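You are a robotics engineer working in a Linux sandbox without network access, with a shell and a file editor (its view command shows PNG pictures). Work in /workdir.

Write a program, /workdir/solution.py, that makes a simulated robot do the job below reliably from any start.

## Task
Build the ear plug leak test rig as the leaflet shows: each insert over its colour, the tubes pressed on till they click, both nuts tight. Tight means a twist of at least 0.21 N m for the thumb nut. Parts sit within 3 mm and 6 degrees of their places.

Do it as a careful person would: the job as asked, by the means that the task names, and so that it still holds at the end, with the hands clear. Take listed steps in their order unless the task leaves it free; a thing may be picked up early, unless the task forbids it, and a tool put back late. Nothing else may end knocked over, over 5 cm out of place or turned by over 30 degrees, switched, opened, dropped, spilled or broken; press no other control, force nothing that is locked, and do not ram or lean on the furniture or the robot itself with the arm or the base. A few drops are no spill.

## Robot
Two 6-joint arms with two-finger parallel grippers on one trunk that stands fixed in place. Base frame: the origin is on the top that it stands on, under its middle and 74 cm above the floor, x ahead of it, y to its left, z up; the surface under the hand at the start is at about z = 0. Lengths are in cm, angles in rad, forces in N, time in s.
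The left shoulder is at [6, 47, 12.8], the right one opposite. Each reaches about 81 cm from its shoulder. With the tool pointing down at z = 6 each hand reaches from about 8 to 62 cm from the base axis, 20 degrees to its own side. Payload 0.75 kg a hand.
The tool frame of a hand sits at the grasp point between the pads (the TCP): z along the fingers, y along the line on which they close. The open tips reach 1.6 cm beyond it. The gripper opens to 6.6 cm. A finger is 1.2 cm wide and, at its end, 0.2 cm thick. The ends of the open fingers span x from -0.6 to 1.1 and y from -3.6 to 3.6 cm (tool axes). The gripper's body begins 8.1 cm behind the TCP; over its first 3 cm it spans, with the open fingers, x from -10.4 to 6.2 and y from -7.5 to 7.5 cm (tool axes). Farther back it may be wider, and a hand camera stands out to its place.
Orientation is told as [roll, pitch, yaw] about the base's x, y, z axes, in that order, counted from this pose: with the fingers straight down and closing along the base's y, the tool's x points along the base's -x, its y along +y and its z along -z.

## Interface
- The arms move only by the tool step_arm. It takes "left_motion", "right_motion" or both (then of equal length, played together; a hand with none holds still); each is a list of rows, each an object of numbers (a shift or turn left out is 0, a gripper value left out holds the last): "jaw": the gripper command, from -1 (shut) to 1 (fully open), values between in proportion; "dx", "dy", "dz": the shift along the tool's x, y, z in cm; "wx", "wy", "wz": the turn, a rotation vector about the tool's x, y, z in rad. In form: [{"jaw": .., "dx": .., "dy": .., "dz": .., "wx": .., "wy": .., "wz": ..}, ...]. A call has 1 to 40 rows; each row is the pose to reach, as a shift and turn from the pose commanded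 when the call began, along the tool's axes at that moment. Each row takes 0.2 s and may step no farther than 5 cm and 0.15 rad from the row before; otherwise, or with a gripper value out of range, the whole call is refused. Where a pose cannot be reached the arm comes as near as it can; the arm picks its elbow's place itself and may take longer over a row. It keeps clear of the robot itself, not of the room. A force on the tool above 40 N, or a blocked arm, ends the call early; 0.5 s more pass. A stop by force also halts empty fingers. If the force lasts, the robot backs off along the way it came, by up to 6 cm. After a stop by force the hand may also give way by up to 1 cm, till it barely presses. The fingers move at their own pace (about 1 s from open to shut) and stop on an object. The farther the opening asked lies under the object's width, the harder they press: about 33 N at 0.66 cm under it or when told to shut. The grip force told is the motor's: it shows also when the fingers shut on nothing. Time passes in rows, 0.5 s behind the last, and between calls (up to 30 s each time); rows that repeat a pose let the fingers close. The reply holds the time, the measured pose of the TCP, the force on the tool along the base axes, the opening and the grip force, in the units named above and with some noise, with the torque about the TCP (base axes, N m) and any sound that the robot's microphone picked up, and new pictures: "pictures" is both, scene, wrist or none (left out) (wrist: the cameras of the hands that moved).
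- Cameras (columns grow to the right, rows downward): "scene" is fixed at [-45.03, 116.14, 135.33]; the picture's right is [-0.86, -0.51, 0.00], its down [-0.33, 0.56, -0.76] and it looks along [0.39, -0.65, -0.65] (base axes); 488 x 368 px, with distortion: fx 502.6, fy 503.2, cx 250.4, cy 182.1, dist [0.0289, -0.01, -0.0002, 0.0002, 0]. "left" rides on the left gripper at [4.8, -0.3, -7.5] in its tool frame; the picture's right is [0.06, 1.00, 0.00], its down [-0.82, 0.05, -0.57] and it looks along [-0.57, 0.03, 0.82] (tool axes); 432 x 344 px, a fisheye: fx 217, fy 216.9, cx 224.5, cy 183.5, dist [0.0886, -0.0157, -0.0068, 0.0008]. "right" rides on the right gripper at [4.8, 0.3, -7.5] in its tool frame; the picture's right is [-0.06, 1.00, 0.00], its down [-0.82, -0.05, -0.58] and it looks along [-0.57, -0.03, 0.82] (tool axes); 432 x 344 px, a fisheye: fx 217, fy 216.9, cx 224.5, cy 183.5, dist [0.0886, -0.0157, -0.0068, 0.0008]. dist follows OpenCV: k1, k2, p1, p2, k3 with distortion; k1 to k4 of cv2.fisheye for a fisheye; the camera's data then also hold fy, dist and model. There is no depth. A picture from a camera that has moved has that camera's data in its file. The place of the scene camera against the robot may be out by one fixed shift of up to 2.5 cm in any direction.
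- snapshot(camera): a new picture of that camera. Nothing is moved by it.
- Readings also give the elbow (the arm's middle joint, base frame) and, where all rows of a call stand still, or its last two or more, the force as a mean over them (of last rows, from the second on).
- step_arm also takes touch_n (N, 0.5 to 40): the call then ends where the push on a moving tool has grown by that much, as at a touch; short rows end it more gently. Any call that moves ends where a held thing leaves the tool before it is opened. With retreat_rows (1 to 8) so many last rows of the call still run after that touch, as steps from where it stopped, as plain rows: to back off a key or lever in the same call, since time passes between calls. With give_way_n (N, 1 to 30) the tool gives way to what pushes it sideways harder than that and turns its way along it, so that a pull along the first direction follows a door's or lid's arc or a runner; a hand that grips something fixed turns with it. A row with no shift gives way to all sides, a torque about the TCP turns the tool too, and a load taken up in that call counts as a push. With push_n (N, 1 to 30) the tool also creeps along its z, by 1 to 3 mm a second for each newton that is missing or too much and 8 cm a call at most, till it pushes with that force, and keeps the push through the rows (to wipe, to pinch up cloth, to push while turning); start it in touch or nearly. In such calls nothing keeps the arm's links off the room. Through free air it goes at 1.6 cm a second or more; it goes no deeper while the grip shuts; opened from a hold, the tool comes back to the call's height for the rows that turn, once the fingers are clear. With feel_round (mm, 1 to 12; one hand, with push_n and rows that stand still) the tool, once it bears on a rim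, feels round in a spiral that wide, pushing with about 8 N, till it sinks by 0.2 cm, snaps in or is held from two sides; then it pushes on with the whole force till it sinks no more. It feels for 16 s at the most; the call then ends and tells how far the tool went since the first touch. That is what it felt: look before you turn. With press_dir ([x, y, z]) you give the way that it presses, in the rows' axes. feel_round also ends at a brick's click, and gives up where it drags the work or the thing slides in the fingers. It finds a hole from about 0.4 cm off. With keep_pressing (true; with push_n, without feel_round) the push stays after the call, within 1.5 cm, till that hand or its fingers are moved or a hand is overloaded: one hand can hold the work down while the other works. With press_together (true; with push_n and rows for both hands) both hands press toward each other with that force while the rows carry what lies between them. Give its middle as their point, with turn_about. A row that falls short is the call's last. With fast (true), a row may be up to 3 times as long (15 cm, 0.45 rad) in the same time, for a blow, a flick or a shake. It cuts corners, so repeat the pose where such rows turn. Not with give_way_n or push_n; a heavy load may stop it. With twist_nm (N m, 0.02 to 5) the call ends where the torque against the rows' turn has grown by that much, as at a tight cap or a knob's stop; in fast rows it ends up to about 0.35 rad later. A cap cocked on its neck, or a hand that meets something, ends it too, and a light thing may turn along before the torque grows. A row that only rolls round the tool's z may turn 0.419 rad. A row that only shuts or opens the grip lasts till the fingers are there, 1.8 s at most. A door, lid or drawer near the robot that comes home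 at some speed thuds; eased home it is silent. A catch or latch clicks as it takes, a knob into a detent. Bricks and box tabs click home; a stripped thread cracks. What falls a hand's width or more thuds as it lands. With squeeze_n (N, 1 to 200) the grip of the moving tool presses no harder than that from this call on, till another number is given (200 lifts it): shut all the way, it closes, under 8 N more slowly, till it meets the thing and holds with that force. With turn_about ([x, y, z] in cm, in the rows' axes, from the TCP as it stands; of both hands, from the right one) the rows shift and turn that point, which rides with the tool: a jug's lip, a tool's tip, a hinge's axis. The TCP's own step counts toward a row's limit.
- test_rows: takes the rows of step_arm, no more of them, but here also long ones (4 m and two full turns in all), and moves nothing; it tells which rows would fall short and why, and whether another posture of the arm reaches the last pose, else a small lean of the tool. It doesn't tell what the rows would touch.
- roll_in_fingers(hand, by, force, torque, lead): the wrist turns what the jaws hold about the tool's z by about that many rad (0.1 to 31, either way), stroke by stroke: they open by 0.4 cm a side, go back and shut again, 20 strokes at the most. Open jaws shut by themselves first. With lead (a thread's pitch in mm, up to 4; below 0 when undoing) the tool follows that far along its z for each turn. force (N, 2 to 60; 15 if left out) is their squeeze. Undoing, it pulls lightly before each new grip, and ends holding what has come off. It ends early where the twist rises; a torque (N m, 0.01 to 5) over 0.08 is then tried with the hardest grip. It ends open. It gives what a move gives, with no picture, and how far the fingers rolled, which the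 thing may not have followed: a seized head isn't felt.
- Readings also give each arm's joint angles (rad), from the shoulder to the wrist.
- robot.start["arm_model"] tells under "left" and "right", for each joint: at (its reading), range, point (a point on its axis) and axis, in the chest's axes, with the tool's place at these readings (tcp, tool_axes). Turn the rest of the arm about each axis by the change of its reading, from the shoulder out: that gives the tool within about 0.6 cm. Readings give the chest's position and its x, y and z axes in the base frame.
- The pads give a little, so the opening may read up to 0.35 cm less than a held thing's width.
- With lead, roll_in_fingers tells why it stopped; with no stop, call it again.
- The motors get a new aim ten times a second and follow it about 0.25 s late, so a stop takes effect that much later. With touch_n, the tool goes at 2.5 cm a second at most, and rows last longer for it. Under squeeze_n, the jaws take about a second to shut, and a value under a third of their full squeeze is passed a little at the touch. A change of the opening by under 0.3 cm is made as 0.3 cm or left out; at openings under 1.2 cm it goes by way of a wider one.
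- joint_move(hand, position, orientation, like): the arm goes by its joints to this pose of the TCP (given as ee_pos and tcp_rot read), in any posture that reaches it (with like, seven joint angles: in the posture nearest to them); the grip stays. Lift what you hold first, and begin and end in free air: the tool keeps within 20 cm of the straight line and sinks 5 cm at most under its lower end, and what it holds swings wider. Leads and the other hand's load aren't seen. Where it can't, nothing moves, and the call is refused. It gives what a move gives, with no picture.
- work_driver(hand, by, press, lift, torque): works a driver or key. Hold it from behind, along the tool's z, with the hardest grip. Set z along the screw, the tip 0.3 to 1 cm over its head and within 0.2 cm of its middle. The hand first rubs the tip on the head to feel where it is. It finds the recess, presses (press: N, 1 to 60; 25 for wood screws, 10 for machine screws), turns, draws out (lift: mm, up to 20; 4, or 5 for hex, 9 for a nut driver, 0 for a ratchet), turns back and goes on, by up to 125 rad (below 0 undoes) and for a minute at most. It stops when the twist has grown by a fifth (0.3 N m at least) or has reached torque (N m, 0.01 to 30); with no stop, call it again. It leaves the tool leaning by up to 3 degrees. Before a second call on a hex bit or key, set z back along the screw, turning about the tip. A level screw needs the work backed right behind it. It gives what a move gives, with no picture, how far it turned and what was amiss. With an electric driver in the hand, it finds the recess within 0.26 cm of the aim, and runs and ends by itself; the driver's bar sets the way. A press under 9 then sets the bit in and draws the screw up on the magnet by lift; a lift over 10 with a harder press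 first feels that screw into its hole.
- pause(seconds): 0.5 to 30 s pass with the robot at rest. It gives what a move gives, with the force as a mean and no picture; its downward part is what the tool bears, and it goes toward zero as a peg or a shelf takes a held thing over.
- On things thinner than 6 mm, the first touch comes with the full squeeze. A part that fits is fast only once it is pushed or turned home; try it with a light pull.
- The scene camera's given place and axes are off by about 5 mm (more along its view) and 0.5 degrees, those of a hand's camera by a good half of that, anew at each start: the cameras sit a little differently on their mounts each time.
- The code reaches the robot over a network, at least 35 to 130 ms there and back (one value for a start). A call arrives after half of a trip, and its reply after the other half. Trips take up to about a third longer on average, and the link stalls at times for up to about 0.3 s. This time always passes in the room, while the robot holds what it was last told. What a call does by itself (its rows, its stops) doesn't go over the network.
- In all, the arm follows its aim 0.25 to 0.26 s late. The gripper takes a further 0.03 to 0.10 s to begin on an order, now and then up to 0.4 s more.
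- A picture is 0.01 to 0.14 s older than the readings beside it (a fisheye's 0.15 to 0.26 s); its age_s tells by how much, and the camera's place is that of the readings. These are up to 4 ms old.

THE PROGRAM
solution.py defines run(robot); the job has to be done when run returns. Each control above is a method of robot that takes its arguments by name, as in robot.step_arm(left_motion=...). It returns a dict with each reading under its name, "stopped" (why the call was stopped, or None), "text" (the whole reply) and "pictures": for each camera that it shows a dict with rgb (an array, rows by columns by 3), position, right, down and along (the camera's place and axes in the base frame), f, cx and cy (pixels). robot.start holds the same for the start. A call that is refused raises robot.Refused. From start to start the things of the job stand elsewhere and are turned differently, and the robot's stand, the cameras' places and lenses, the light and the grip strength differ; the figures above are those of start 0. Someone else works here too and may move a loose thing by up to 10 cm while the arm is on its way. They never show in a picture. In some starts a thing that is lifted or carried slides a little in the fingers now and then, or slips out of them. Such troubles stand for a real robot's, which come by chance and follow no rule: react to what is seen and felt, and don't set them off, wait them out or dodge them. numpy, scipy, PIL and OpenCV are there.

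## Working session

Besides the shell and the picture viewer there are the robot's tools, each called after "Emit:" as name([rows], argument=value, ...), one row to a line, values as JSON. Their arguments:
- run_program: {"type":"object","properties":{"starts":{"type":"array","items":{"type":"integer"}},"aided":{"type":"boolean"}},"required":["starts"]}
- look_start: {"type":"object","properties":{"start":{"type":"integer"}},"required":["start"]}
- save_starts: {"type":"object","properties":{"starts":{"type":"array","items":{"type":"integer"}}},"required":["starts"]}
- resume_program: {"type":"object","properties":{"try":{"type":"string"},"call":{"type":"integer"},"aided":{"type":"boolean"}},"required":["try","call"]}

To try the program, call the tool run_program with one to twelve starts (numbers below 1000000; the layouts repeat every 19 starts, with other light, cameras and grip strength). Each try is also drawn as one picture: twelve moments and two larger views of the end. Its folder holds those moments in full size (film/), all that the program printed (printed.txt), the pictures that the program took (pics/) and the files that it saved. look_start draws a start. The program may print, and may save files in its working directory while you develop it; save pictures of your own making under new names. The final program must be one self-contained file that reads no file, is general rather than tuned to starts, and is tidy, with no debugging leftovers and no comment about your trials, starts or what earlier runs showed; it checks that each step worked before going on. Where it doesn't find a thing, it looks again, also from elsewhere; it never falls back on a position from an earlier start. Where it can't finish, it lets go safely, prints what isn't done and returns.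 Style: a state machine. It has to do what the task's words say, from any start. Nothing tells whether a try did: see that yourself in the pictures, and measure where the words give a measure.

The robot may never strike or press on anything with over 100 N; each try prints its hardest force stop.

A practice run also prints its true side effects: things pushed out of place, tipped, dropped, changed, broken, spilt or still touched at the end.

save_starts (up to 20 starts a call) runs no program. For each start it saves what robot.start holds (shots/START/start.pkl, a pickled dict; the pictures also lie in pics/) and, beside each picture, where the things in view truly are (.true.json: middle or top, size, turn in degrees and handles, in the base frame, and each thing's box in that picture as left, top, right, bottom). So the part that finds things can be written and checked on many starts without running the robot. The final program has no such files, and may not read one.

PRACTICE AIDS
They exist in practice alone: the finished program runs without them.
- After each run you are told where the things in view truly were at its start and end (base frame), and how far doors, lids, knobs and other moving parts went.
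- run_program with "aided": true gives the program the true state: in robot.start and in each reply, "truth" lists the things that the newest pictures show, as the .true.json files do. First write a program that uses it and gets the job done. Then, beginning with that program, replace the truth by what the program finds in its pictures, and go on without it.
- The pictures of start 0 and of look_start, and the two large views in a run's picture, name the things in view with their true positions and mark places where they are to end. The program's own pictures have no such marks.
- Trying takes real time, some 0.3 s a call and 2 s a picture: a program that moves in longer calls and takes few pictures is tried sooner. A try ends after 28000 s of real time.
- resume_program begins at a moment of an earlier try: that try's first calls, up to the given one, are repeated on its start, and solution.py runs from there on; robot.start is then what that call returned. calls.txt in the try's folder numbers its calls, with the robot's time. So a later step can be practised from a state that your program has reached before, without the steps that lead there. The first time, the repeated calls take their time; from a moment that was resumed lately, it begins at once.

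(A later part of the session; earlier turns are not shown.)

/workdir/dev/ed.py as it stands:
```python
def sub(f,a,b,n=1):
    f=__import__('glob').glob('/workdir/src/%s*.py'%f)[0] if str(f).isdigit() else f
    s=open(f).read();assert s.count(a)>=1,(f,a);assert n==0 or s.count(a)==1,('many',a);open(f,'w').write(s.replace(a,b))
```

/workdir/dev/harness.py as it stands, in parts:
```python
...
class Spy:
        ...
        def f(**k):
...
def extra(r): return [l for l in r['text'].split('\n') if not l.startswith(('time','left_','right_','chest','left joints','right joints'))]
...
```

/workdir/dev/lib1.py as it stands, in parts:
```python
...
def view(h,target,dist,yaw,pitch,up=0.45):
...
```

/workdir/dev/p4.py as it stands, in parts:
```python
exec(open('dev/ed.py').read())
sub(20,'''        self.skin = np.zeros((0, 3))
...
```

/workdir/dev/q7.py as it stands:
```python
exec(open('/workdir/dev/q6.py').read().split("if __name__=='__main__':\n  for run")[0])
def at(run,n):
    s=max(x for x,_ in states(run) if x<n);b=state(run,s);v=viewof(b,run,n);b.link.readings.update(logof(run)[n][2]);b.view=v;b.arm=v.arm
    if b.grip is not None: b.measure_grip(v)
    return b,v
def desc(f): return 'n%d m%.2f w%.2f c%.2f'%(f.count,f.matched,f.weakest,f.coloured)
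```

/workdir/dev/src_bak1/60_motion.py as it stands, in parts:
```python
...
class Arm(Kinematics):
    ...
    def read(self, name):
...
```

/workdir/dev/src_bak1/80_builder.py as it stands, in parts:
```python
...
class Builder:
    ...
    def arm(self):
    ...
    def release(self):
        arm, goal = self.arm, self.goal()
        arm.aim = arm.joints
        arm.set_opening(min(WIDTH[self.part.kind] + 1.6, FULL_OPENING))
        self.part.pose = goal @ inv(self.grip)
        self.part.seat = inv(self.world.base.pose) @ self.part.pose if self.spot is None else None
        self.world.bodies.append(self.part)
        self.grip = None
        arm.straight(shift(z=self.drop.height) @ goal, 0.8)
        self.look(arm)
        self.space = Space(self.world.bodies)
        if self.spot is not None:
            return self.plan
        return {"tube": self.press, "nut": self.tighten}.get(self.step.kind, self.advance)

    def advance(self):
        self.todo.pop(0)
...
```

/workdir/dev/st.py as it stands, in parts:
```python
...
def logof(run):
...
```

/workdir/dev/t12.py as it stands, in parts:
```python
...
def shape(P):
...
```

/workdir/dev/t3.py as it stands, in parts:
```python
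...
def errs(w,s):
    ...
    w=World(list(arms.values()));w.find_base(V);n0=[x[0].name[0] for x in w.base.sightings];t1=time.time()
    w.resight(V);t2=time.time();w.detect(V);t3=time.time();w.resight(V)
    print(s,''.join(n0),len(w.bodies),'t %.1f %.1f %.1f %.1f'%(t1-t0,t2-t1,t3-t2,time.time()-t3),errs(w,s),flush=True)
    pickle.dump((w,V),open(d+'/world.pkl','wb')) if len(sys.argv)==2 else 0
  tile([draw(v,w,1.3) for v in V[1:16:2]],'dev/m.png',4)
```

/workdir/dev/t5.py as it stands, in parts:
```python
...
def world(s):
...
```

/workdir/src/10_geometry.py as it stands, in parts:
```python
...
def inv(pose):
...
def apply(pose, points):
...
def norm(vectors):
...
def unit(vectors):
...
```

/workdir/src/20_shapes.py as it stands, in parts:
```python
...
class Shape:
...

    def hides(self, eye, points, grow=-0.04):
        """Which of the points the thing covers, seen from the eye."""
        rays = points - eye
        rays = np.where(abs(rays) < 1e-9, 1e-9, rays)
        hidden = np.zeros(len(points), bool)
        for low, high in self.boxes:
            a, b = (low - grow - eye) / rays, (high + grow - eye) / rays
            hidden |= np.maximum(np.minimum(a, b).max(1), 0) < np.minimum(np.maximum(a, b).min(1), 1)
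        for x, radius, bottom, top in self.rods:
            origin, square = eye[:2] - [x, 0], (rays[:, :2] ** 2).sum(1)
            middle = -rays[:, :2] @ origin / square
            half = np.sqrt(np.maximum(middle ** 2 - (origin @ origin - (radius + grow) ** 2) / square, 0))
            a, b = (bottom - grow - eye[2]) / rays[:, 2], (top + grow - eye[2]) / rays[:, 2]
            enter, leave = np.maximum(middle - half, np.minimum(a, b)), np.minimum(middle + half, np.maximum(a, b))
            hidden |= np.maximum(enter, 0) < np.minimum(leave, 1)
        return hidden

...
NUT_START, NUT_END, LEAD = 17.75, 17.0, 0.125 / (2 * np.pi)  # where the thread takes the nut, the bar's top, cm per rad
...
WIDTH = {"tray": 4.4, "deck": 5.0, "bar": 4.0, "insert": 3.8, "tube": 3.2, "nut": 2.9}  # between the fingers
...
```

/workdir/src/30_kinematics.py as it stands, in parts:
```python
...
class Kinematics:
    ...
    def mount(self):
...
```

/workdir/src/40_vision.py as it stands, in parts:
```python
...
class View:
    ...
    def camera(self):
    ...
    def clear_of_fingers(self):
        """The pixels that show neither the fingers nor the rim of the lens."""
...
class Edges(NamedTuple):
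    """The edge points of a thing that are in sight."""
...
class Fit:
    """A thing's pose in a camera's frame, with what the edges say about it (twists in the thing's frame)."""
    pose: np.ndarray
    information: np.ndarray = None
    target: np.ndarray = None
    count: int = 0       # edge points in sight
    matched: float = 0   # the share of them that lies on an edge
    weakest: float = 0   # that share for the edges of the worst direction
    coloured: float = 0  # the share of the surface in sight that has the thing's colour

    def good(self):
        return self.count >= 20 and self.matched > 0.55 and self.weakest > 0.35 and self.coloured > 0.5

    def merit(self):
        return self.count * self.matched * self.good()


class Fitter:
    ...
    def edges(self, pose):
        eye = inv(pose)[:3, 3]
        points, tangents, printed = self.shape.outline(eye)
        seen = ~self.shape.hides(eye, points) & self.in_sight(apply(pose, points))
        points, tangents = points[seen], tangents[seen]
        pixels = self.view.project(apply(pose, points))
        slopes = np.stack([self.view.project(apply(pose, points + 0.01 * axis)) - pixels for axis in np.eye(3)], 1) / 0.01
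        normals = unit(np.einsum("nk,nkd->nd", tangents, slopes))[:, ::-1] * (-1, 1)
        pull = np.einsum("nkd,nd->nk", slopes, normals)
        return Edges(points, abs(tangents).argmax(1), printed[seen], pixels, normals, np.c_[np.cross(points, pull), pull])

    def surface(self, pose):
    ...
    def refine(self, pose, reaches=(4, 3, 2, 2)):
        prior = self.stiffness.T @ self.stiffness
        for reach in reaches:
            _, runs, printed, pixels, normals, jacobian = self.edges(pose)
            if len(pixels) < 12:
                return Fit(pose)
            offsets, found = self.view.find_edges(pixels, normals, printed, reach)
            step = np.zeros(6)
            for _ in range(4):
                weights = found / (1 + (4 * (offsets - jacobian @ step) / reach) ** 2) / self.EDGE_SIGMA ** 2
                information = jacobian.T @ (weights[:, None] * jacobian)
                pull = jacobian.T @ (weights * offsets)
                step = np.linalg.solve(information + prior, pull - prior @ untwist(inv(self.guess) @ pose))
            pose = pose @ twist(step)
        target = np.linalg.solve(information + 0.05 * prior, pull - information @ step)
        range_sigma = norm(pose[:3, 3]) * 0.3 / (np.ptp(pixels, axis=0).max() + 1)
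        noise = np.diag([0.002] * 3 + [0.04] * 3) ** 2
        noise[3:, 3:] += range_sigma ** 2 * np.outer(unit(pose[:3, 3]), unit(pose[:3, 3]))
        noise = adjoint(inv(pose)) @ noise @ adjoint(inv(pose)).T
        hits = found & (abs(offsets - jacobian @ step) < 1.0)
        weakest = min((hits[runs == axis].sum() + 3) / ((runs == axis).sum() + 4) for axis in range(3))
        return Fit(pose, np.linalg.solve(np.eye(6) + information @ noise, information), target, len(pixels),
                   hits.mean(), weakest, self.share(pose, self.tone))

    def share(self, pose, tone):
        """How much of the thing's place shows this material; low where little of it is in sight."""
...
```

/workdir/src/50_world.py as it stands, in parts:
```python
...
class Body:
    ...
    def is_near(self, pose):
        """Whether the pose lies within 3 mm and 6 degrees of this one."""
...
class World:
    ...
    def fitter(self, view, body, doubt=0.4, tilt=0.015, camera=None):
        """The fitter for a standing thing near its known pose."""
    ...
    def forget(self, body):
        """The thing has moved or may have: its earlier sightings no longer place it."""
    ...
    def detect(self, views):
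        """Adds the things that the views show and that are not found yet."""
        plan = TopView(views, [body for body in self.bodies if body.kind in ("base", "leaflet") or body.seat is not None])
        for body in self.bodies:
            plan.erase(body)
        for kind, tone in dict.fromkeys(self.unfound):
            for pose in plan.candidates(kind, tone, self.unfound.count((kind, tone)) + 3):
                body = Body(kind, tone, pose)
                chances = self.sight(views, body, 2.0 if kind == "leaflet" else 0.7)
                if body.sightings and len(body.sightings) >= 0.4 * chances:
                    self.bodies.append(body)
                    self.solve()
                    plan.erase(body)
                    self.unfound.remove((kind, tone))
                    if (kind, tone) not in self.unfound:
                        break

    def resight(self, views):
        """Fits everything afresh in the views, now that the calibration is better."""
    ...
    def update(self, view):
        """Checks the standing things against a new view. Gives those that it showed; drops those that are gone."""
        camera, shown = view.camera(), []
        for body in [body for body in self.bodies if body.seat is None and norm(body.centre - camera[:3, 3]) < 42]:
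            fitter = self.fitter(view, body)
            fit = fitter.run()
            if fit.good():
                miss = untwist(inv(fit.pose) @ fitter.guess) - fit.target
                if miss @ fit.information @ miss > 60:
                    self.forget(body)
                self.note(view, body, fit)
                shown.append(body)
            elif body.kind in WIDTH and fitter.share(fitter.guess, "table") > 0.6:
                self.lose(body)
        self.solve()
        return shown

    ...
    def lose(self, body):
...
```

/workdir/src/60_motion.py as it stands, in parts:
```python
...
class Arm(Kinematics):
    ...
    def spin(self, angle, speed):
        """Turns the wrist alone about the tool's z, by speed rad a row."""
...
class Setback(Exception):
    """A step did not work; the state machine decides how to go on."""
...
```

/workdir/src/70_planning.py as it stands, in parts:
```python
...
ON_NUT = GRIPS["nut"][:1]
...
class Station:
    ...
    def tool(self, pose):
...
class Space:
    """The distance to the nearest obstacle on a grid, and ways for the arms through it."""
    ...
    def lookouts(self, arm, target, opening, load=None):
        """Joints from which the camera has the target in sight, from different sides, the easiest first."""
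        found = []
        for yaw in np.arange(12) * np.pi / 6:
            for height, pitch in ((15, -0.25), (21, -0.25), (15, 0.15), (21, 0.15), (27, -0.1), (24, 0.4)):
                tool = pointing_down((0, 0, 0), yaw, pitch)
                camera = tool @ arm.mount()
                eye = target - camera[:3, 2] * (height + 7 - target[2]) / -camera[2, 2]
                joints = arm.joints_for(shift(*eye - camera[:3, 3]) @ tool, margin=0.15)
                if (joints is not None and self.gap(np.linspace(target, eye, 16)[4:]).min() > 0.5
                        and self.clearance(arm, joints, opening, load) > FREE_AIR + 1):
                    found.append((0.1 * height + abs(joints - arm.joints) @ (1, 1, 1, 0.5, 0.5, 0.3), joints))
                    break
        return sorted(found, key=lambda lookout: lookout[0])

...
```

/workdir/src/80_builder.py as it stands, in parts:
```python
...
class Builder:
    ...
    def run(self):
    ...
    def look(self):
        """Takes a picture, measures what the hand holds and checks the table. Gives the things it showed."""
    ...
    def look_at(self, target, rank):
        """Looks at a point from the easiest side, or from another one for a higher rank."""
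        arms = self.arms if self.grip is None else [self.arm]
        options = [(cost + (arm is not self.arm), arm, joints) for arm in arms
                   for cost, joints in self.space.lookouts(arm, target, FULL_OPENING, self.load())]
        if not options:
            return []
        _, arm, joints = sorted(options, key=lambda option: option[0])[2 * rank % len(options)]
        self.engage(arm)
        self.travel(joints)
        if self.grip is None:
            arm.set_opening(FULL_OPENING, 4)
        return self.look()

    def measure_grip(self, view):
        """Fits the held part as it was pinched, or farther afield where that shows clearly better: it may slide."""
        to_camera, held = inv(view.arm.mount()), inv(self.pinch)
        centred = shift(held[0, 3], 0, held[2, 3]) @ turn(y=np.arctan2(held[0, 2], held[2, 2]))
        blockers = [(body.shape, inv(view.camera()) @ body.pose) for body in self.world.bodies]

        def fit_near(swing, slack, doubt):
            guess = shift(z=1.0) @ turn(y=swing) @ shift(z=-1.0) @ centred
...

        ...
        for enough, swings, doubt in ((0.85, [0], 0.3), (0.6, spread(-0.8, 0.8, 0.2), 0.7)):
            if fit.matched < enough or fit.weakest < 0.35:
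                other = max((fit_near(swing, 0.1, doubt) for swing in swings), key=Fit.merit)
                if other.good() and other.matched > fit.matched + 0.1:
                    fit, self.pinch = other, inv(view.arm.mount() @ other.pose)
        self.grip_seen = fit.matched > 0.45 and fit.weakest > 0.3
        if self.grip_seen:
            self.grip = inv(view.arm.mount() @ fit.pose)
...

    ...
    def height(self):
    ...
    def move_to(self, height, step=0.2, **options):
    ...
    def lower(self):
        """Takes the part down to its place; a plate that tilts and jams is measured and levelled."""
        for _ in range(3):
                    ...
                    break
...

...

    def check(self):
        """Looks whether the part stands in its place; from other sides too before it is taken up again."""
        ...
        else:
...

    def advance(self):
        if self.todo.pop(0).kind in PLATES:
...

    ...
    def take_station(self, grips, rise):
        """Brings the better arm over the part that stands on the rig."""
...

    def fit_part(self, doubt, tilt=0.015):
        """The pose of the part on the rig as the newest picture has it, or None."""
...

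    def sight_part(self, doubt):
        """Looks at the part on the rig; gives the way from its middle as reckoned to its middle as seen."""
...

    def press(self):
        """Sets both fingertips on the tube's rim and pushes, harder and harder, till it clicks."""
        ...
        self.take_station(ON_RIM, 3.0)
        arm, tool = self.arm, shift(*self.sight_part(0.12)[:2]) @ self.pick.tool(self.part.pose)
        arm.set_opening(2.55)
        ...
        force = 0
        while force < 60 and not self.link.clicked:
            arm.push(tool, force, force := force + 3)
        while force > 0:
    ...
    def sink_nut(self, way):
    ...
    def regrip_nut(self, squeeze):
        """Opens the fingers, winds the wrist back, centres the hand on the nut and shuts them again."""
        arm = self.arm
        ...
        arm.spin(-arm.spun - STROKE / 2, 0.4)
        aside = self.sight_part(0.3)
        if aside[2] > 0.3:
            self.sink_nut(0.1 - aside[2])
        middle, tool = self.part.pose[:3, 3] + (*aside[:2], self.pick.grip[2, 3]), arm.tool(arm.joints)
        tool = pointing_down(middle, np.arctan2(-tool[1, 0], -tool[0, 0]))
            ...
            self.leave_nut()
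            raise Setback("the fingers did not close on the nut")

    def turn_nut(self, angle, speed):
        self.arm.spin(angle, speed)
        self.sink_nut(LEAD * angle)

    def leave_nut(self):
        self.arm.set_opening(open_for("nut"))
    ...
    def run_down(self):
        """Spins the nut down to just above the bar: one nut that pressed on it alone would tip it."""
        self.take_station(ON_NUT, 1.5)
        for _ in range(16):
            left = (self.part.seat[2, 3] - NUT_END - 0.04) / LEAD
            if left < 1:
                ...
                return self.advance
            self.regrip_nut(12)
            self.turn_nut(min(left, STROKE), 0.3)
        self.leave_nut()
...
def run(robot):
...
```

View /workdir/dev/m.png

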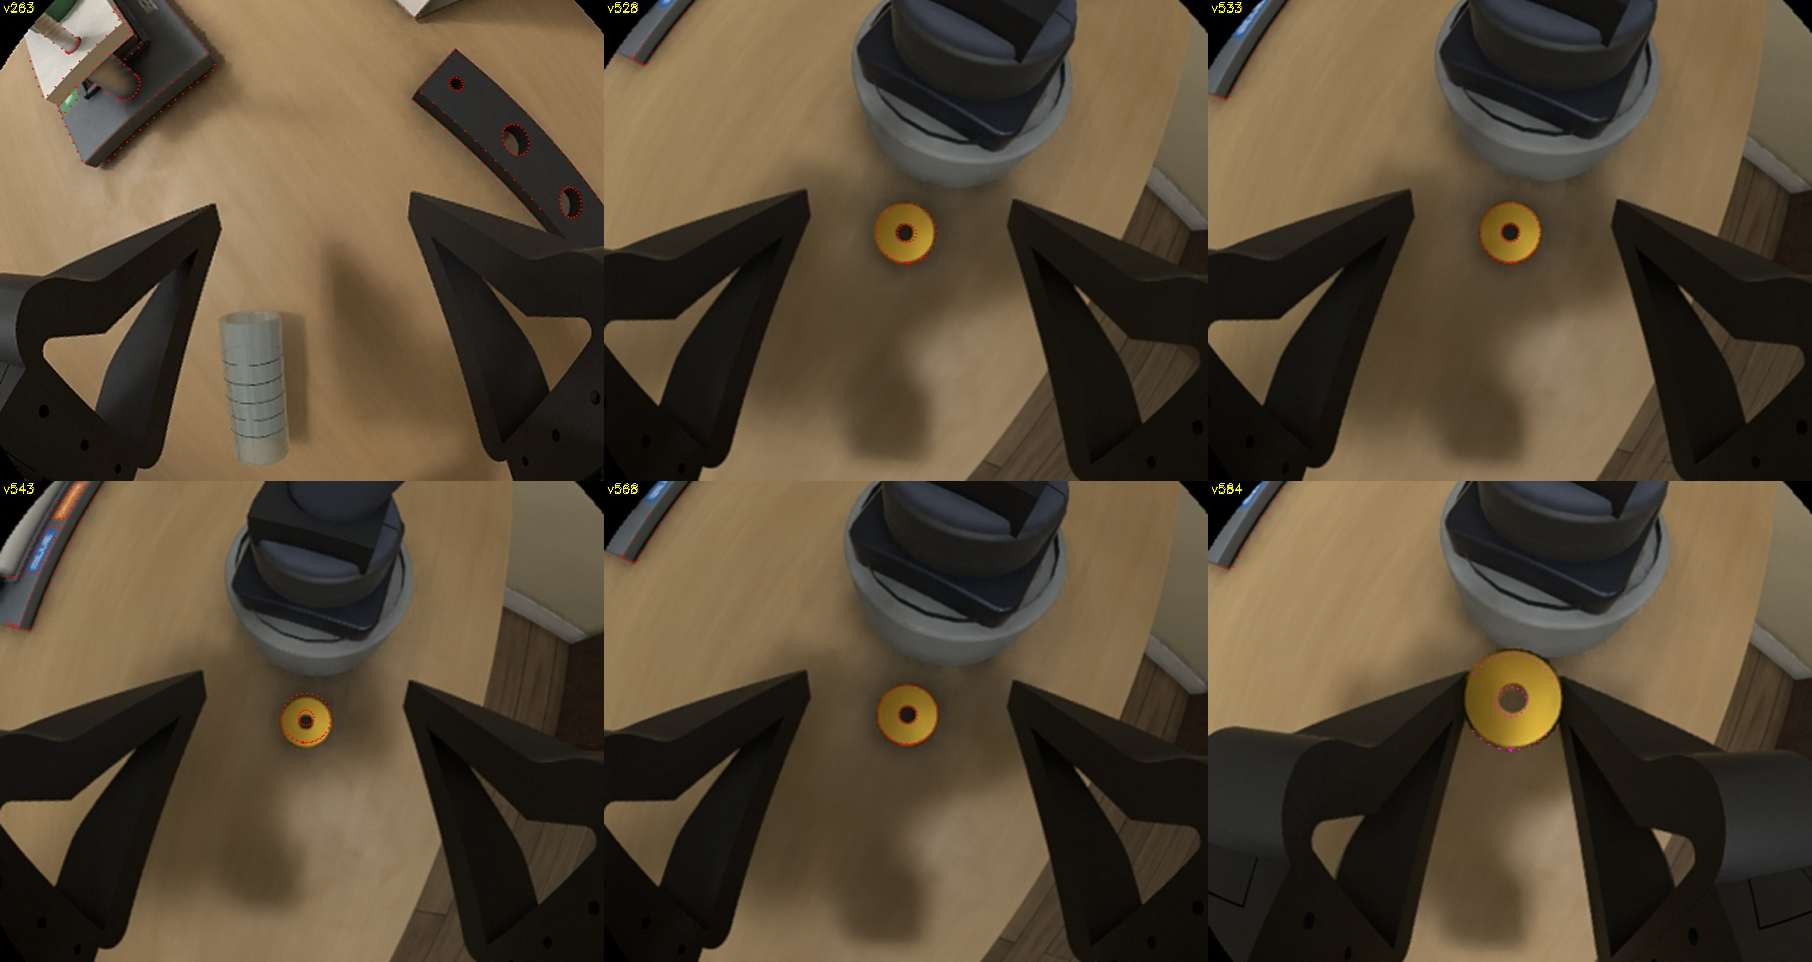

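```bash
cd /workdir && python - <<'E'
exec(open('dev/ed.py').read())
sub(20,'''    def hides(self, eye''','''    def ends(self, points):
        """Which of the points lie at the one end of a long thing, and which at the other."""
        size = np.ptp(self.skin, axis=0)
        way = ((points - self.skin.min(0)) / size)[:, size.argmax()]
        return [way < 0.2, way > 0.8] if size.max() > 6 else [way < np.inf]

    def hides(self, eye''')
sub(40,'''    weakest: float = 0   # that share for the edges of the worst direction
    coloured: float = 0  # the share of the surface in sight that has the thing's colour

    def good(self):
        return self.count >= 20 and self.matched > 0.55 and self.weakest > 0.35 and self.coloured > 0.5
''','''    weakest: float = 0   # that share for the edges of the worst direction or end
    coloured: float = 0  # the share of the surface in sight that has the thing's colour
    whole: bool = False  # both ends are in sight

    def plausible(self):
        """Enough for a thing that is expected just there."""
        return self.count >= 20 and self.matched > 0.45 and self.weakest > 0.33

    def good(self):
        crisp = self.count >= 45 and self.matched > 0.72 and self.weakest > 0.5
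        return self.plausible() and self.matched > 0.55 and (self.coloured > 0.5 or crisp)

    def beats(self, other):
        return self.good() and (self.matched > other.matched + 0.1 or not other.plausible())
''')
sub(40,'''        normals = unit(np.einsum("nk,nkd->nd", tangents, slopes))[:, ::-1] * (-1, 1)
        pull = np.einsum("nkd,nd->nk", slopes, normals)
        return Edges(points, abs(tangents).argmax(1), printed[seen], pixels, normals, np.c_[np.cross(points, pull), pull])
''','''        along = np.einsum("nk,nkd->nd", tangents, slopes)
        normals = unit(along)[:, ::-1] * (-1, 1)
        pull = np.einsum("nkd,nd->nk", slopes, normals)
        edges = Edges(points, abs(tangents).argmax(1), printed[seen], pixels, normals, np.c_[np.cross(points, pull), pull])
        return Edges(*(column[norm(along) > 0.22 * norm(pull)] for column in edges))  # none that is seen end on
''')
sub(40,"            _, runs, printed, pixels, normals, jacobian = self.edges(pose)","            points, runs, printed, pixels, normals, jacobian = self.edges(pose)")
sub(40,'''        weakest = min((hits[runs == axis].sum() + 3) / ((runs == axis).sum() + 4) for axis in range(3))
''','''        ends = self.shape.ends(points)
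        weakest = min((hits[group].sum() + 3) / (group.sum() + 4) for group in ends + [runs == axis for axis in range(3)])
''')
sub(40,"hits.mean(), weakest, self.share(pose, self.tone))","hits.mean(), weakest, self.share(pose, self.tone), min(map(sum, ends)) >= 8)")
sub(50,"if body.sightings and len(body.sightings) >= 0.4 * chances:","if any(fit.whole for *_, fit in body.sightings) and len(body.sightings) >= 0.4 * chances:")
sub(50,'''                if miss @ fit.information @ miss > 60:
                    self.forget(body)
''','''                if miss @ fit.information @ miss > 60:
                    if body is self.base and not (fit.count > 80 and fit.matched > 0.7):
                        continue
                    self.forget(body)
''')
sub(50,'''            elif body.kind in WIDTH and fitter.share(fitter.guess, "table") > 0.6:
''','''            elif (body.kind in WIDTH and not fit.plausible() and fitter.share(fitter.guess, "table") > 0.6
                  and norm(body.centre - camera[:3, 3]) < 2 * camera[2, 3]):
''')
sub(70,'''        found = []
        for yaw in np.arange(12)''','''        found, bearing = [], (0, -0.2, 1) if load is None else (0.7, -0.45, 1)  # clear of the fingers and the load
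        for yaw in np.arange(12)''')
sub(70,'''                eye = target - camera[:3, 2] * (height + 7 - target[2]) / -camera[2, 2]
''','''                ray = camera[:3, :3] @ bearing
                eye = target - ray * (height + 7 - target[2]) / -ray[2]
''')
sub(80,'''            if fit.matched < enough or fit.weakest < 0.35:
                other = max((fit_near(swing, 0.1, doubt) for swing in swings), key=Fit.merit)
                if other.good() and other.matched > fit.matched + 0.1:
                    fit, self.pinch = other, inv(view.arm.mount() @ other.pose)
        self.grip_seen = fit.matched > 0.45 and fit.weakest > 0.3
''','''            if fit.matched < enough or not fit.plausible():
                other = max((fit_near(swing, 0.1, doubt) for swing in swings), key=Fit.merit)
                if other.beats(fit):
                    fit, self.pinch = other, inv(view.arm.mount() @ other.pose)
        self.grip_seen = fit.plausible()
''')
s=open('src/80_builder.py').read()
a=s.index("    def check(self)");b=s.index("    def advance")
s=s[:a]+'''    def fit_part(self):
        """The pose of the part on the rig in the newest picture, or None: as reckoned, unless another shows better."""
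        fit = self.world.fitter(self.view, self.part, 0.1).run()
        if fit.matched < 0.85:
            other = self.world.fitter(self.view, self.part, 0.7, 0.07).run()
            fit = other if other.beats(fit) else fit
        return self.view.camera() @ fit.pose if fit.plausible() else None

    def check(self):
        """Looks whether the part stands in its place; from other sides too before it is taken up again."""
        part, self.space, elsewhere = self.part, Space(self.world.bodies), None
        for rank in range(5):
            if rank:
                self.look_at(part.centre, rank - 1)
            pose = self.fit_part()
            if pose is not None and part.is_near(pose):
                return {"tube": self.press, "nut": self.run_down}.get(part.kind, self.advance)
            elsewhere = elsewhere if pose is None else pose
        part.seat, self.placed = None, False
        if elsewhere is None:
            self.world.lose(part)
        else:
            part.pose = elsewhere
        raise Setback("the part is not in its place")

'''+s[b:]
a=s.index("    def fit_part(self, doubt");b=s.index("    def press(self)")
s=s[:a]+'''    def sight_part(self):
        """Looks at the part on the rig; gives the way from its middle as reckoned to its middle as seen."""
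        self.look()
        pose = self.fit_part()
        return np.zeros(3) if pose is None else apply(pose, self.part.shape.skin.mean(0)) - self.part.centre

'''+s[b:]
s=s.replace("self.sight_part(0.12)","self.sight_part()")
s=s.replace("""        while force < 60 and not self.link.clicked:
""","""        while force < 60 and not self.link.clicked and arm.tool(arm.joints)[2, 3] > tool[2, 3] - 0.8:
""")
s=s.replace('''        """Opens the fingers, winds the wrist back, centres the hand on the nut and shuts them again."""''','''        """Opens, winds the wrist back, centres and shuts on the nut; tells how much higher than reckoned it shows."""''')
s=s.replace("""        aside = self.sight_part(0.3)
        if aside[2] > 0.3:
            self.sink_nut(0.1 - aside[2])
""","""        aside = self.sight_part()
""")
s=s.replace('''            raise Setback("the fingers did not close on the nut")
''','''            raise Setback("the fingers did not close on the nut")
        return aside[2]
''')
s=s.replace("""        self.arm.spin(angle, speed)
        self.sink_nut(LEAD * angle)
""","""        self.sink_nut(LEAD * angle)
        self.arm.spin(angle, speed)
""")
s=s.replace("""        self.take_station(ON_NUT, 1.5)
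        for _ in range(16):""","""        self.take_station(ON_NUT, 1.5)
        lags = [0, 0]
        for _ in range(16):""")
s=s.replace("""            self.regrip_nut(12)
""","""            lags.append(self.regrip_nut(12))
            if min(lags[-3:]) > 0.25:
                self.sink_nut(-0.2)
                lags.append(0)
""")
s=s.replace("""            self.look()
            self.move_to(self.height() + 0.3)
""","""            if self.spot is not None:
                return
            self.look()
            self.move_to(self.height() + 0.3)
""")
s=s.replace('"""Takes the part down to its place; a plate that tilts and jams is measured and levelled."""','"""Takes the part down to its place or the table; a plate that tilts and jams is measured and levelled."""')
open('src/80_builder.py','w').write(s)
sub('dev/t3.py',"w.detect(V);t3=time.time();w.resight(V)","w.detect(V);t3=time.time()\n    for a in arms.values(): a.mount_doubt=8\n    for v in V: v.clear=v.clear_of_fingers()\n    w.resight(V)")
sub('dev/t3.py',"errs(w,s),flush=True)","w.unfound,errs(w,s) if os.environ.get('V') else '',flush=True)")
E
ls -d runs/00*; cat > dev/q.py <<'E'
exec(open('/workdir/dev/q7.py').read())
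for run,n,k in(('046_start47',528,'nut'),('046_start47',543,'nut'),('046_start39',48,'tray'),('046_start43',310,'base'),('046_start43',317,'nut')):
    b,v=at(run,n)
    for x in b.world.bodies:
        if x.kind==k and x.seat is None: f=b.world.fitter(v,x).run();print(run,n,k,desc(f),f.good(),f.whole)
    _logs.clear()
E
python dev/q.py; (python dev/t3.py runs/007_start* > /tmp/a.txt 2>&1 &  python dev/t3.py runs/046_start* runs/045_start*  > /tmp/b.txt 2>&1; wait); cat /tmp/a.txt /tmp/b.txt
```

```text
runs/002_start15
runs/003_start15
runs/004_start3
runs/005_start3
runs/006_start1
runs/007_start19
runs/007_start21
runs/007_start24
runs/007_start25
runs/007_start27
runs/007_start28
runs/007_start31
runs/007_start33
runs/007_start35
runs/007_start37
runs/008_start19
runs/009_start19
046_start47 528 nut n53 m1.00 w0.75 c0.95 True True
046_start47 543 nut n53 m1.00 w0.75 c0.95 True True
046_start39 48 tray n111 m0.63 w0.11 c0.76 False False
046_start43 310 base n246 m0.84 w0.79 c0.33 True True
046_start43 317 nut n67 m0.60 w0.50 c0.00 False True
046_start43 317 nut n0 m0.00 w0.00 c0.00 False False
19 llllrrrr 13 t 2.8 0.2 7.5 4.4 [] 
21 lllllrrrr 13 t 2.1 0.2 6.6 4.0 [] 
24 llllllrrrrrr 13 t 2.4 0.3 7.1 3.8 [] 
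25 llllrrrrrrr 13 t 2.1 0.2 7.3 4.6 [] 
27 lllllrrr 13 t 2.4 0.2 6.8 4.2 [] 
28 llrrr 13 t 2.1 0.6 7.1 4.6 [] 
31 lllrrrr 13 t 2.5 0.2 6.3 3.8 [] 
33 lllllllrrr 13 t 2.2 0.2 7.7 5.1 [] 
35 llllrrr 13 t 2.1 0.2 6.0 3.1 [] 
37 lllrrrrrrr 13 t 2.2 0.2 6.3 3.2 [] 
38 llllrrrrr 13 t 4.7 0.3 7.9 4.4 [] 
39 llllrrrrr 13 t 3.2 0.2 5.9 3.5 [] 
40 llllrrrrrr 13 t 4.7 0.3 6.5 3.8 [] 
43 lllrrrr 13 t 4.6 0.3 8.0 5.4 [] 
44 lllrrrrrr 13 t 4.4 0.2 7.3 4.0 [] 
46 llllrrrr 13 t 4.1 0.2 7.3 4.1 [] 
47 llrrr 13 t 4.0 0.6 6.0 3.5 [] 
48 lllllrrr 13 t 3.9 0.4 6.7 4.0 [] 
20 lllrrrrr 13 t 3.6 0.2 5.6 2.8 [] 
22 lrrrr 13 t 3.7 0.3 7.1 4.3 [] 
23 llllllrrrr 13 t 4.0 0.2 7.4 4.3 [] 
26 lllrrr 13 t 5.2 0.2 6.4 3.5 [] 
```

```bash
cd /workdir && grep -n "" runs/046_start44/log.txt | sed -n '/choose fit the deck/,/advance fit the deck/p' | cut -d: -f2- | cut -c1-150; grep -c "" runs/046_start44/log.txt; for r in 38 40 43 46 47 48; do echo -n "$r: "; awk '/ seat fit/{k=$6 $7;c=0} /look/{c++} / (release|tow) fit/{if(k){printf "%s:%d ",substr(k,1,3),c;k=""}}' runs/046_start$r/log.txt; echo; done; python - <<'E'
exec(open('/workdir/dev/st.py').read())
L=logof('046_start44')
for n in range(677,686):
    r=L[n][2];print(n,L[n][0][:5],r['left_ee_pos'],r['left_force'],r['left_gripper_width'],r['left_grasp_force'],extra(r)[1:])
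print(logof('046_start43')[317][2]['pictures']['left']['rgb'][66:84:3,116:132:4].reshape(-1,3).tolist())
E
```

```text
#70 t201/194 choose fit the deck at x = 0.0
    left [34.57 29.31  0.5 ] cost 0.6 0.6 tilt -0 h 5.5 5.5 [14. -6.]
#70 t201/198 approach fit the deck at x = 0.0
   #74 look dii
#74 t220/208 grasp fit the deck at x = 0.0
   #82 look ii
#82 t237/218 carry fit the deck at x = 0.0
   #84 look b miss [[-1.03, 1.55, 5.21], [-0.1, 1.17, 5.04]] Fz -3.3
#84 t248/227 seat fit the deck at x = 0.0
#90 t263/239 release fit the deck at x = 0.0
   #93 look bd
#93 t270/243 plan fit the deck at x = 0.0
#93 t270/243 look_ahead fit the deck at x = 0.0
#93 t270/246 choose fit the deck at x = 0.0
    right [13.94 -5.97  0.5 ] cost 0.7 1.8 tilt -14 h 5.5 15.9 
#93 t270/247 approach fit the deck at x = 0.0
   #97 look biind
#97 t291/258 grasp fit the deck at x = 0.0
   #105 look bi grip d [ 0.3 -0.  -0.3  0.8  0.3  0.5]
#105 t310/270 carry fit the deck at x = 0.0
   #107 look bii base d 0.7 3.1 -1.4
   #109 look lttti miss [[0.36, 0.32, 15.89], [-0.13, -0.46, 15.92]] Fz -1.8
#109 t323/282 seat fit the deck at x = 0.0
   #115 look lbttti grip d [ 0.  -1.7  0.1  0.2  0.   0.1] miss [[0.89, -0.5, 12.84], [0.91, -0.27, 13.48]] Fz -0.8
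   #121 look lbttti grip d [-0.  -1.9 -0.   0.2  0.   0.3] miss [[0.68, -0.4, 12.82], [-0.06, -1.34, 13.52]] Fz -4.0
   #127 look lttti grip d [ 0.5 -1.9  0.1  0.3 -0.   0.1] miss [[1.28, -0.27, 12.85], [1.31, 0.02, 13.55]] Fz -1.8
   #133 look lttti grip d [-0.4 -2.6  0.1  0.2  0.   0.2] miss [[0.49, -0.47, 12.62], [0.57, 0.11, 13.59]] Fz -3.8
   #143 look lttti miss [[-0.88, 0.88, 13.48], [-0.96, 0.76, 13.53]] Fz 1.4
   #149 look lttti grip d [ 0.2 -1.8 -0.1  0.2  0.   0.2] miss [[-0.06, -0.46, 12.89], [-0.86, -1.52, 13.55]] Fz -3.4
   #155 look ltttii grip d [-0.2 -2.3  0.   0.3 -0.   0.3] miss [[0.68, -0.64, 12.81], [0.26, -1.02, 13.58]] Fz -4.1
   #160 look ltttii grip d [-0.  -3.1  0.2  0.3  0.   0.2] miss [[0.1, -0.4, 12.5], [-0.69, -1.11, 13.56]] Fz -4.6
   #168 look ltttiin miss [[1.98, 0.42, 13.47], [1.66, -0.09, 13.58]] Fz 6.1
   #177 look ltttii grip d [-0.1 -2.8 -0.   0.4 -0.   0. ] miss [[1.76, 0.65, 12.62], [1.62, 0.86, 13.58]] Fz -1.4
   #187 look lttiin miss [[0.4, 1.86, 13.44], [0.51, 2.05, 13.55]] Fz 7.0
   #194 look lttii miss [[-1.49, 1.18, 13.49], [-1.37, 1.36, 13.56]] Fz 6.0
   #204 look lttiin grip d [-0.  -2.4  0.   0.3 -0.   0.2] miss [[-0.08, -0.31, 12.73], [-0.64, -0.86, 13.58]] Fz -3.2
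   #210 look lttiiin miss [[-1.28, -0.82, 13.6], [-1.35, -0.92, 13.49]] Fz 2.0
   #217 look lttiiin miss [[-0.08, -1.85, 13.5], [-0.24, -2.12, 13.58]] Fz 5.9
   #222 look lttiin grip d [ 0.  -3.2  0.1  0.3 -0.1  0.3] miss [[0.75, -1.01, 12.52], [0.61, -0.71, 13.57]] Fz -4.7
SETBACK Setback (fit the deck at x = 0.0): the part does not go in
#222 t435/398 recover fit the deck at x = 0.0
   #224 look lttiii miss [[0.27, -1.7, 15.33], [0.33, -1.08, 16.37]] Fz -0.8
#224 t440/404 plan fit the deck at x = 0.0
#224 t440/404 reroute fit the deck at x = 0.0
    right [13.89 -5.91  0.5 ] cost 0.7 0.5 tilt 11 h 5.5 5.5 [14. -6.]
#224 t440/405 carry fit the deck at x = 0.0
   #226 look bn base d -0.4 -0.8 0.2 miss [[-1.04, -1.59, 5.39], [-1.86, -1.27, 5.18]] Fz -3.1
#226 t450/415 seat fit the deck at x = 0.0
#232 t466/425 release fit the deck at x = 0.0
   #235 look bind base d 0.0 -0.7 0.3
#235 t472/430 plan fit the deck at x = 0.0
#235 t472/430 look_ahead fit the deck at x = 0.0
#235 t472/433 choose fit the deck at x = 0.0
    right [14.05 -5.99  0.5 ] cost 0.7 1.8 tilt -14 h 5.5 15.9 
#235 t472/434 approach fit the deck at x = 0.0
   #238 look biind
#238 t483/440 grasp fit the deck at x = 0.0
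   #246 look bi
#246 t502/451 carry fit the deck at x = 0.0
   #248 look bii base d -0.0 -0.6 0.3
   #250 look lttti miss [[1.15, 0.6, 15.8], [1.04, 0.42, 15.83]] Fz 1.0
#250 t517/464 seat fit the deck at x = 0.0
   #259 look lbttti miss [[0.22, -0.5, 12.96], [0.33, -0.31, 12.97]] Fz -1.3
   #265 look lbttti miss [[0.16, 0.04, 10.54], [0.3, 0.29, 10.57]] Fz -1.7
#276 t577/520 tow fit the deck at x = 0.0
#276 t577/520 release fit the deck at x = 0.0
   #279 look blttti base d 0.0 -0.3 0.2
#279 t586/527 plan fit the deck at x = 0.0
#279 t586/527 check fit the deck at x = 0.0
#279 t586/528 advance fit the deck at x = 0.0
316
38: tra:1 dec:2 blu:1 ora:1 gre:1 tub:1 tub:1 tub:0 tub:1 bar:3 nut:1 nut:3 
40: tra:2 dec:2 blu:1 ora:1 gre:1 tub:3 tub:0 tub:1 tub:0 tub:1 bar:2 nut:1 nut:1 
43: tra:1 dec:0 dec:2 blu:1 ora:1 gre:1 tub:2 tub:0 tub:1 tub:0 tub:1 tub:0 tub:2 tub:1 
46: tra:1 dec:0 dec:2 blu:1 ora:1 gre:1 tub:1 tub:1 tub:0 tub:1 bar:2 nut:1 nut:1 
47: tra:1 dec:3 blu:1 ora:1 gre:1 tub:1 tub:1 tub:0 tub:1 bar:2 nut:1 nut:0 nut:1 
48: tra:1 dec:2 blu:1 ora:1 gre:1 tub:1 tub:1 tub:0 tub:1 bar:2 nut:2 nut:1 
677 step_ [42.26, 18.14, 7.29] [0.6, -0.7, 0.4] 6.56 0.2 []
678 step_ [42.29, 18.26, 7.22] [0.3, 0.3, 2.1] 4.47 0.1 []
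679 step_ [42.43, 18.23, 4.82] [-0.3, -0.9, 2.8] 4.47 0.0 []
680 step_ [42.46, 18.26, 2.85] [0.7, -0.5, 3.3] 4.47 0.1 []
681 step_ [42.56, 18.35, 2.17] [1.7, -1.2, 2.5] 4.47 0.0 []
682 step_ [42.56, 18.34, 1.83] [0.9, -0.2, 2.6] 4.47 0.0 []
683 step_ [42.49, 18.26, 1.74] [-0.3, 0.2, -1.6] 2.77 32.9 []
684 step_ [42.29, 18.16, 6.37] [-1.1, 1.5, -0.6] 0.0 26.0 []
685 joint [42.24, 18.25, 6.36] [-2.0, 3.5, -1.1] 0.0 26.1 []
[[255, 255, 223], [255, 255, 244], [255, 255, 246], [255, 239, 192], [255, 255, 224], [255, 255, 225], [255, 255, 239], [255, 255, 236], [255, 254, 203], [190, 173, 112], [250, 237, 182], [255, 255, 231], [255, 255, 184], [151, 134, 65], [179, 167, 105], [255, 255, 216], [255, 255, 169], [255, 255, 174], [255, 254, 182], [255, 255, 200], [255, 254, 162], [255, 255, 170], [255, 255, 175], [255, 255, 180]]
```

```bash
cd /workdir && cat > dev/q.py <<'E'
exec(open('/workdir/dev/q7.py').read())
run='046_start44';ims=[]
print([l for l in open(f'runs/{run}/log.txt') if 'base d' in l or '#6' in l[:6]][:12])
for n in(53,55,66,70,84,93,97,105,107,109,115,226,235,238,248):
    if not logof(run)[n][2].get('pictures'): continue
    b,v=at(run,n);F=b.world.fitter(v,b.world.base);f=F.run()
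    if f.count<12: print(n,'-');continue
    P=v.camera()@f.pose;cov=np.linalg.inv(f.information+np.diag([1e6,1e6,1,.01,.01,1e4]))
    print(n,v.arm.name[0],desc(f),'fit',P[:3,3].round(2),np.degrees(np.arctan2(P[1,0],P[0,0])).round(2),'world',b.world.base.pose[:2,3].round(2),np.degrees(np.arctan2(b.world.base.pose[1,0],b.world.base.pose[0,0])).round(2),'sig',(np.sqrt(np.diag(cov))[2:5]*[57.3,10,10]).round(2))
E
python dev/q.py; cd runs/046_start44; python ../../dev/mont.py ../../dev/m.png 3 1.4 v107.jpg v115.jpg v248.jpg
```

```text
['   #66 look bl miss [[0.32, -0.15, 0.13], [0.47, 0.09, 0.16]] Fz -1.8\n', '#67 t193/183 release fit the tray at x = 0.0\n', '   #107 look bii base d 0.7 3.1 -1.4\n', '   #226 look bn base d -0.4 -0.8 0.2 miss [[-1.04, -1.59, 5.39], [-1.86, -1.27, 5.18]] Fz -3.1\n', '   #235 look bind base d 0.0 -0.7 0.3\n', '   #248 look bii base d -0.0 -0.6 0.3\n', '   #279 look blttti base d 0.0 -0.3 0.2\n', '   #562 look b base d 0.2 0.6 -0.1 grip d [-0.1 -0.1 -0.1  0.5  0.2  0.9]\n', '   #564 look bl base d -0.3 1.0 -0.2\n', '   #566 look l base d -0.5 1.0 -0.2 miss [[-0.36, -0.85, 5.71], [-0.02, -0.28, 5.64]] Fz -1.3\n', '   #574 look l base d -0.0 0.8 -0.2 miss [[-1.04, -0.17, 2.9], [-0.56, 0.62, 2.79]] Fz -4.2\n', '   #580 look l base d 0.2 0.6 -0.1 miss [[0.11, -0.6, 0.3], [0.18, -0.48, 0.31]] Fz -1.5\n']
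66 r n95 m0.86 w0.75 c0.64 fit [ 33.97 -13.81   0.01] 149.77 world [ 33.9  -13.73] 149.42 sig [0.14 0.46 0.45]
70 r n18 m1.00 w0.75 c0.00 fit [ 34.   -13.82   0.  ] 149.39 world [ 33.9  -13.74] 149.43 sig [40.92  6.08 69.99]
84 l n82 m0.83 w0.74 c0.83 fit [ 33.79 -13.65   0.18] 149.53 world [ 33.9  -13.73] 149.45 sig [0.26 0.68 0.75]
93 l n92 m0.86 w0.75 c0.83 fit [ 33.86 -13.67   0.15] 149.53 world [ 33.9  -13.73] 149.45 sig [0.22 0.67 0.72]
97 r n68 m0.68 w0.57 c0.88 fit [ 33.77 -13.72   0.05] 149.0 world [ 33.9  -13.73] 149.45 sig [0.39 0.75 0.88]
105 r n73 m0.70 w0.63 c0.88 fit [ 33.77 -13.76   0.04] 148.95 world [ 33.88 -13.74] 149.44 sig [0.38 0.73 0.85]
107 r n138 m0.86 w0.79 c0.46 fit [ 33.85 -13.79   0.03] 149.24 world [ 33.88 -13.74] 149.44 sig [0.14 0.76 0.71]
109 -
115 -
226 r n37 m0.78 w0.75 c0.96 fit [ 33.89 -13.78   0.04] 149.15 world [ 33.67 -13.98] 147.99 sig [0.28 0.78 0.75]
235 r n37 m0.86 w0.75 c0.96 fit [ 33.86 -13.76  -0.01] 149.2 world [ 33.75 -13.93] 148.17 sig [0.28 0.78 0.76]
238 r n62 m0.69 w0.63 c0.92 fit [ 33.61 -13.9    0.25] 148.5 world [ 33.78 -13.88] 148.42 sig [0.36 0.74 0.84]
248 r n153 m0.79 w0.73 c0.73 fit [ 33.83 -13.79   0.12] 149.29 world [ 33.8  -13.84] 148.6 sig [0.14 0.74 0.71]
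```

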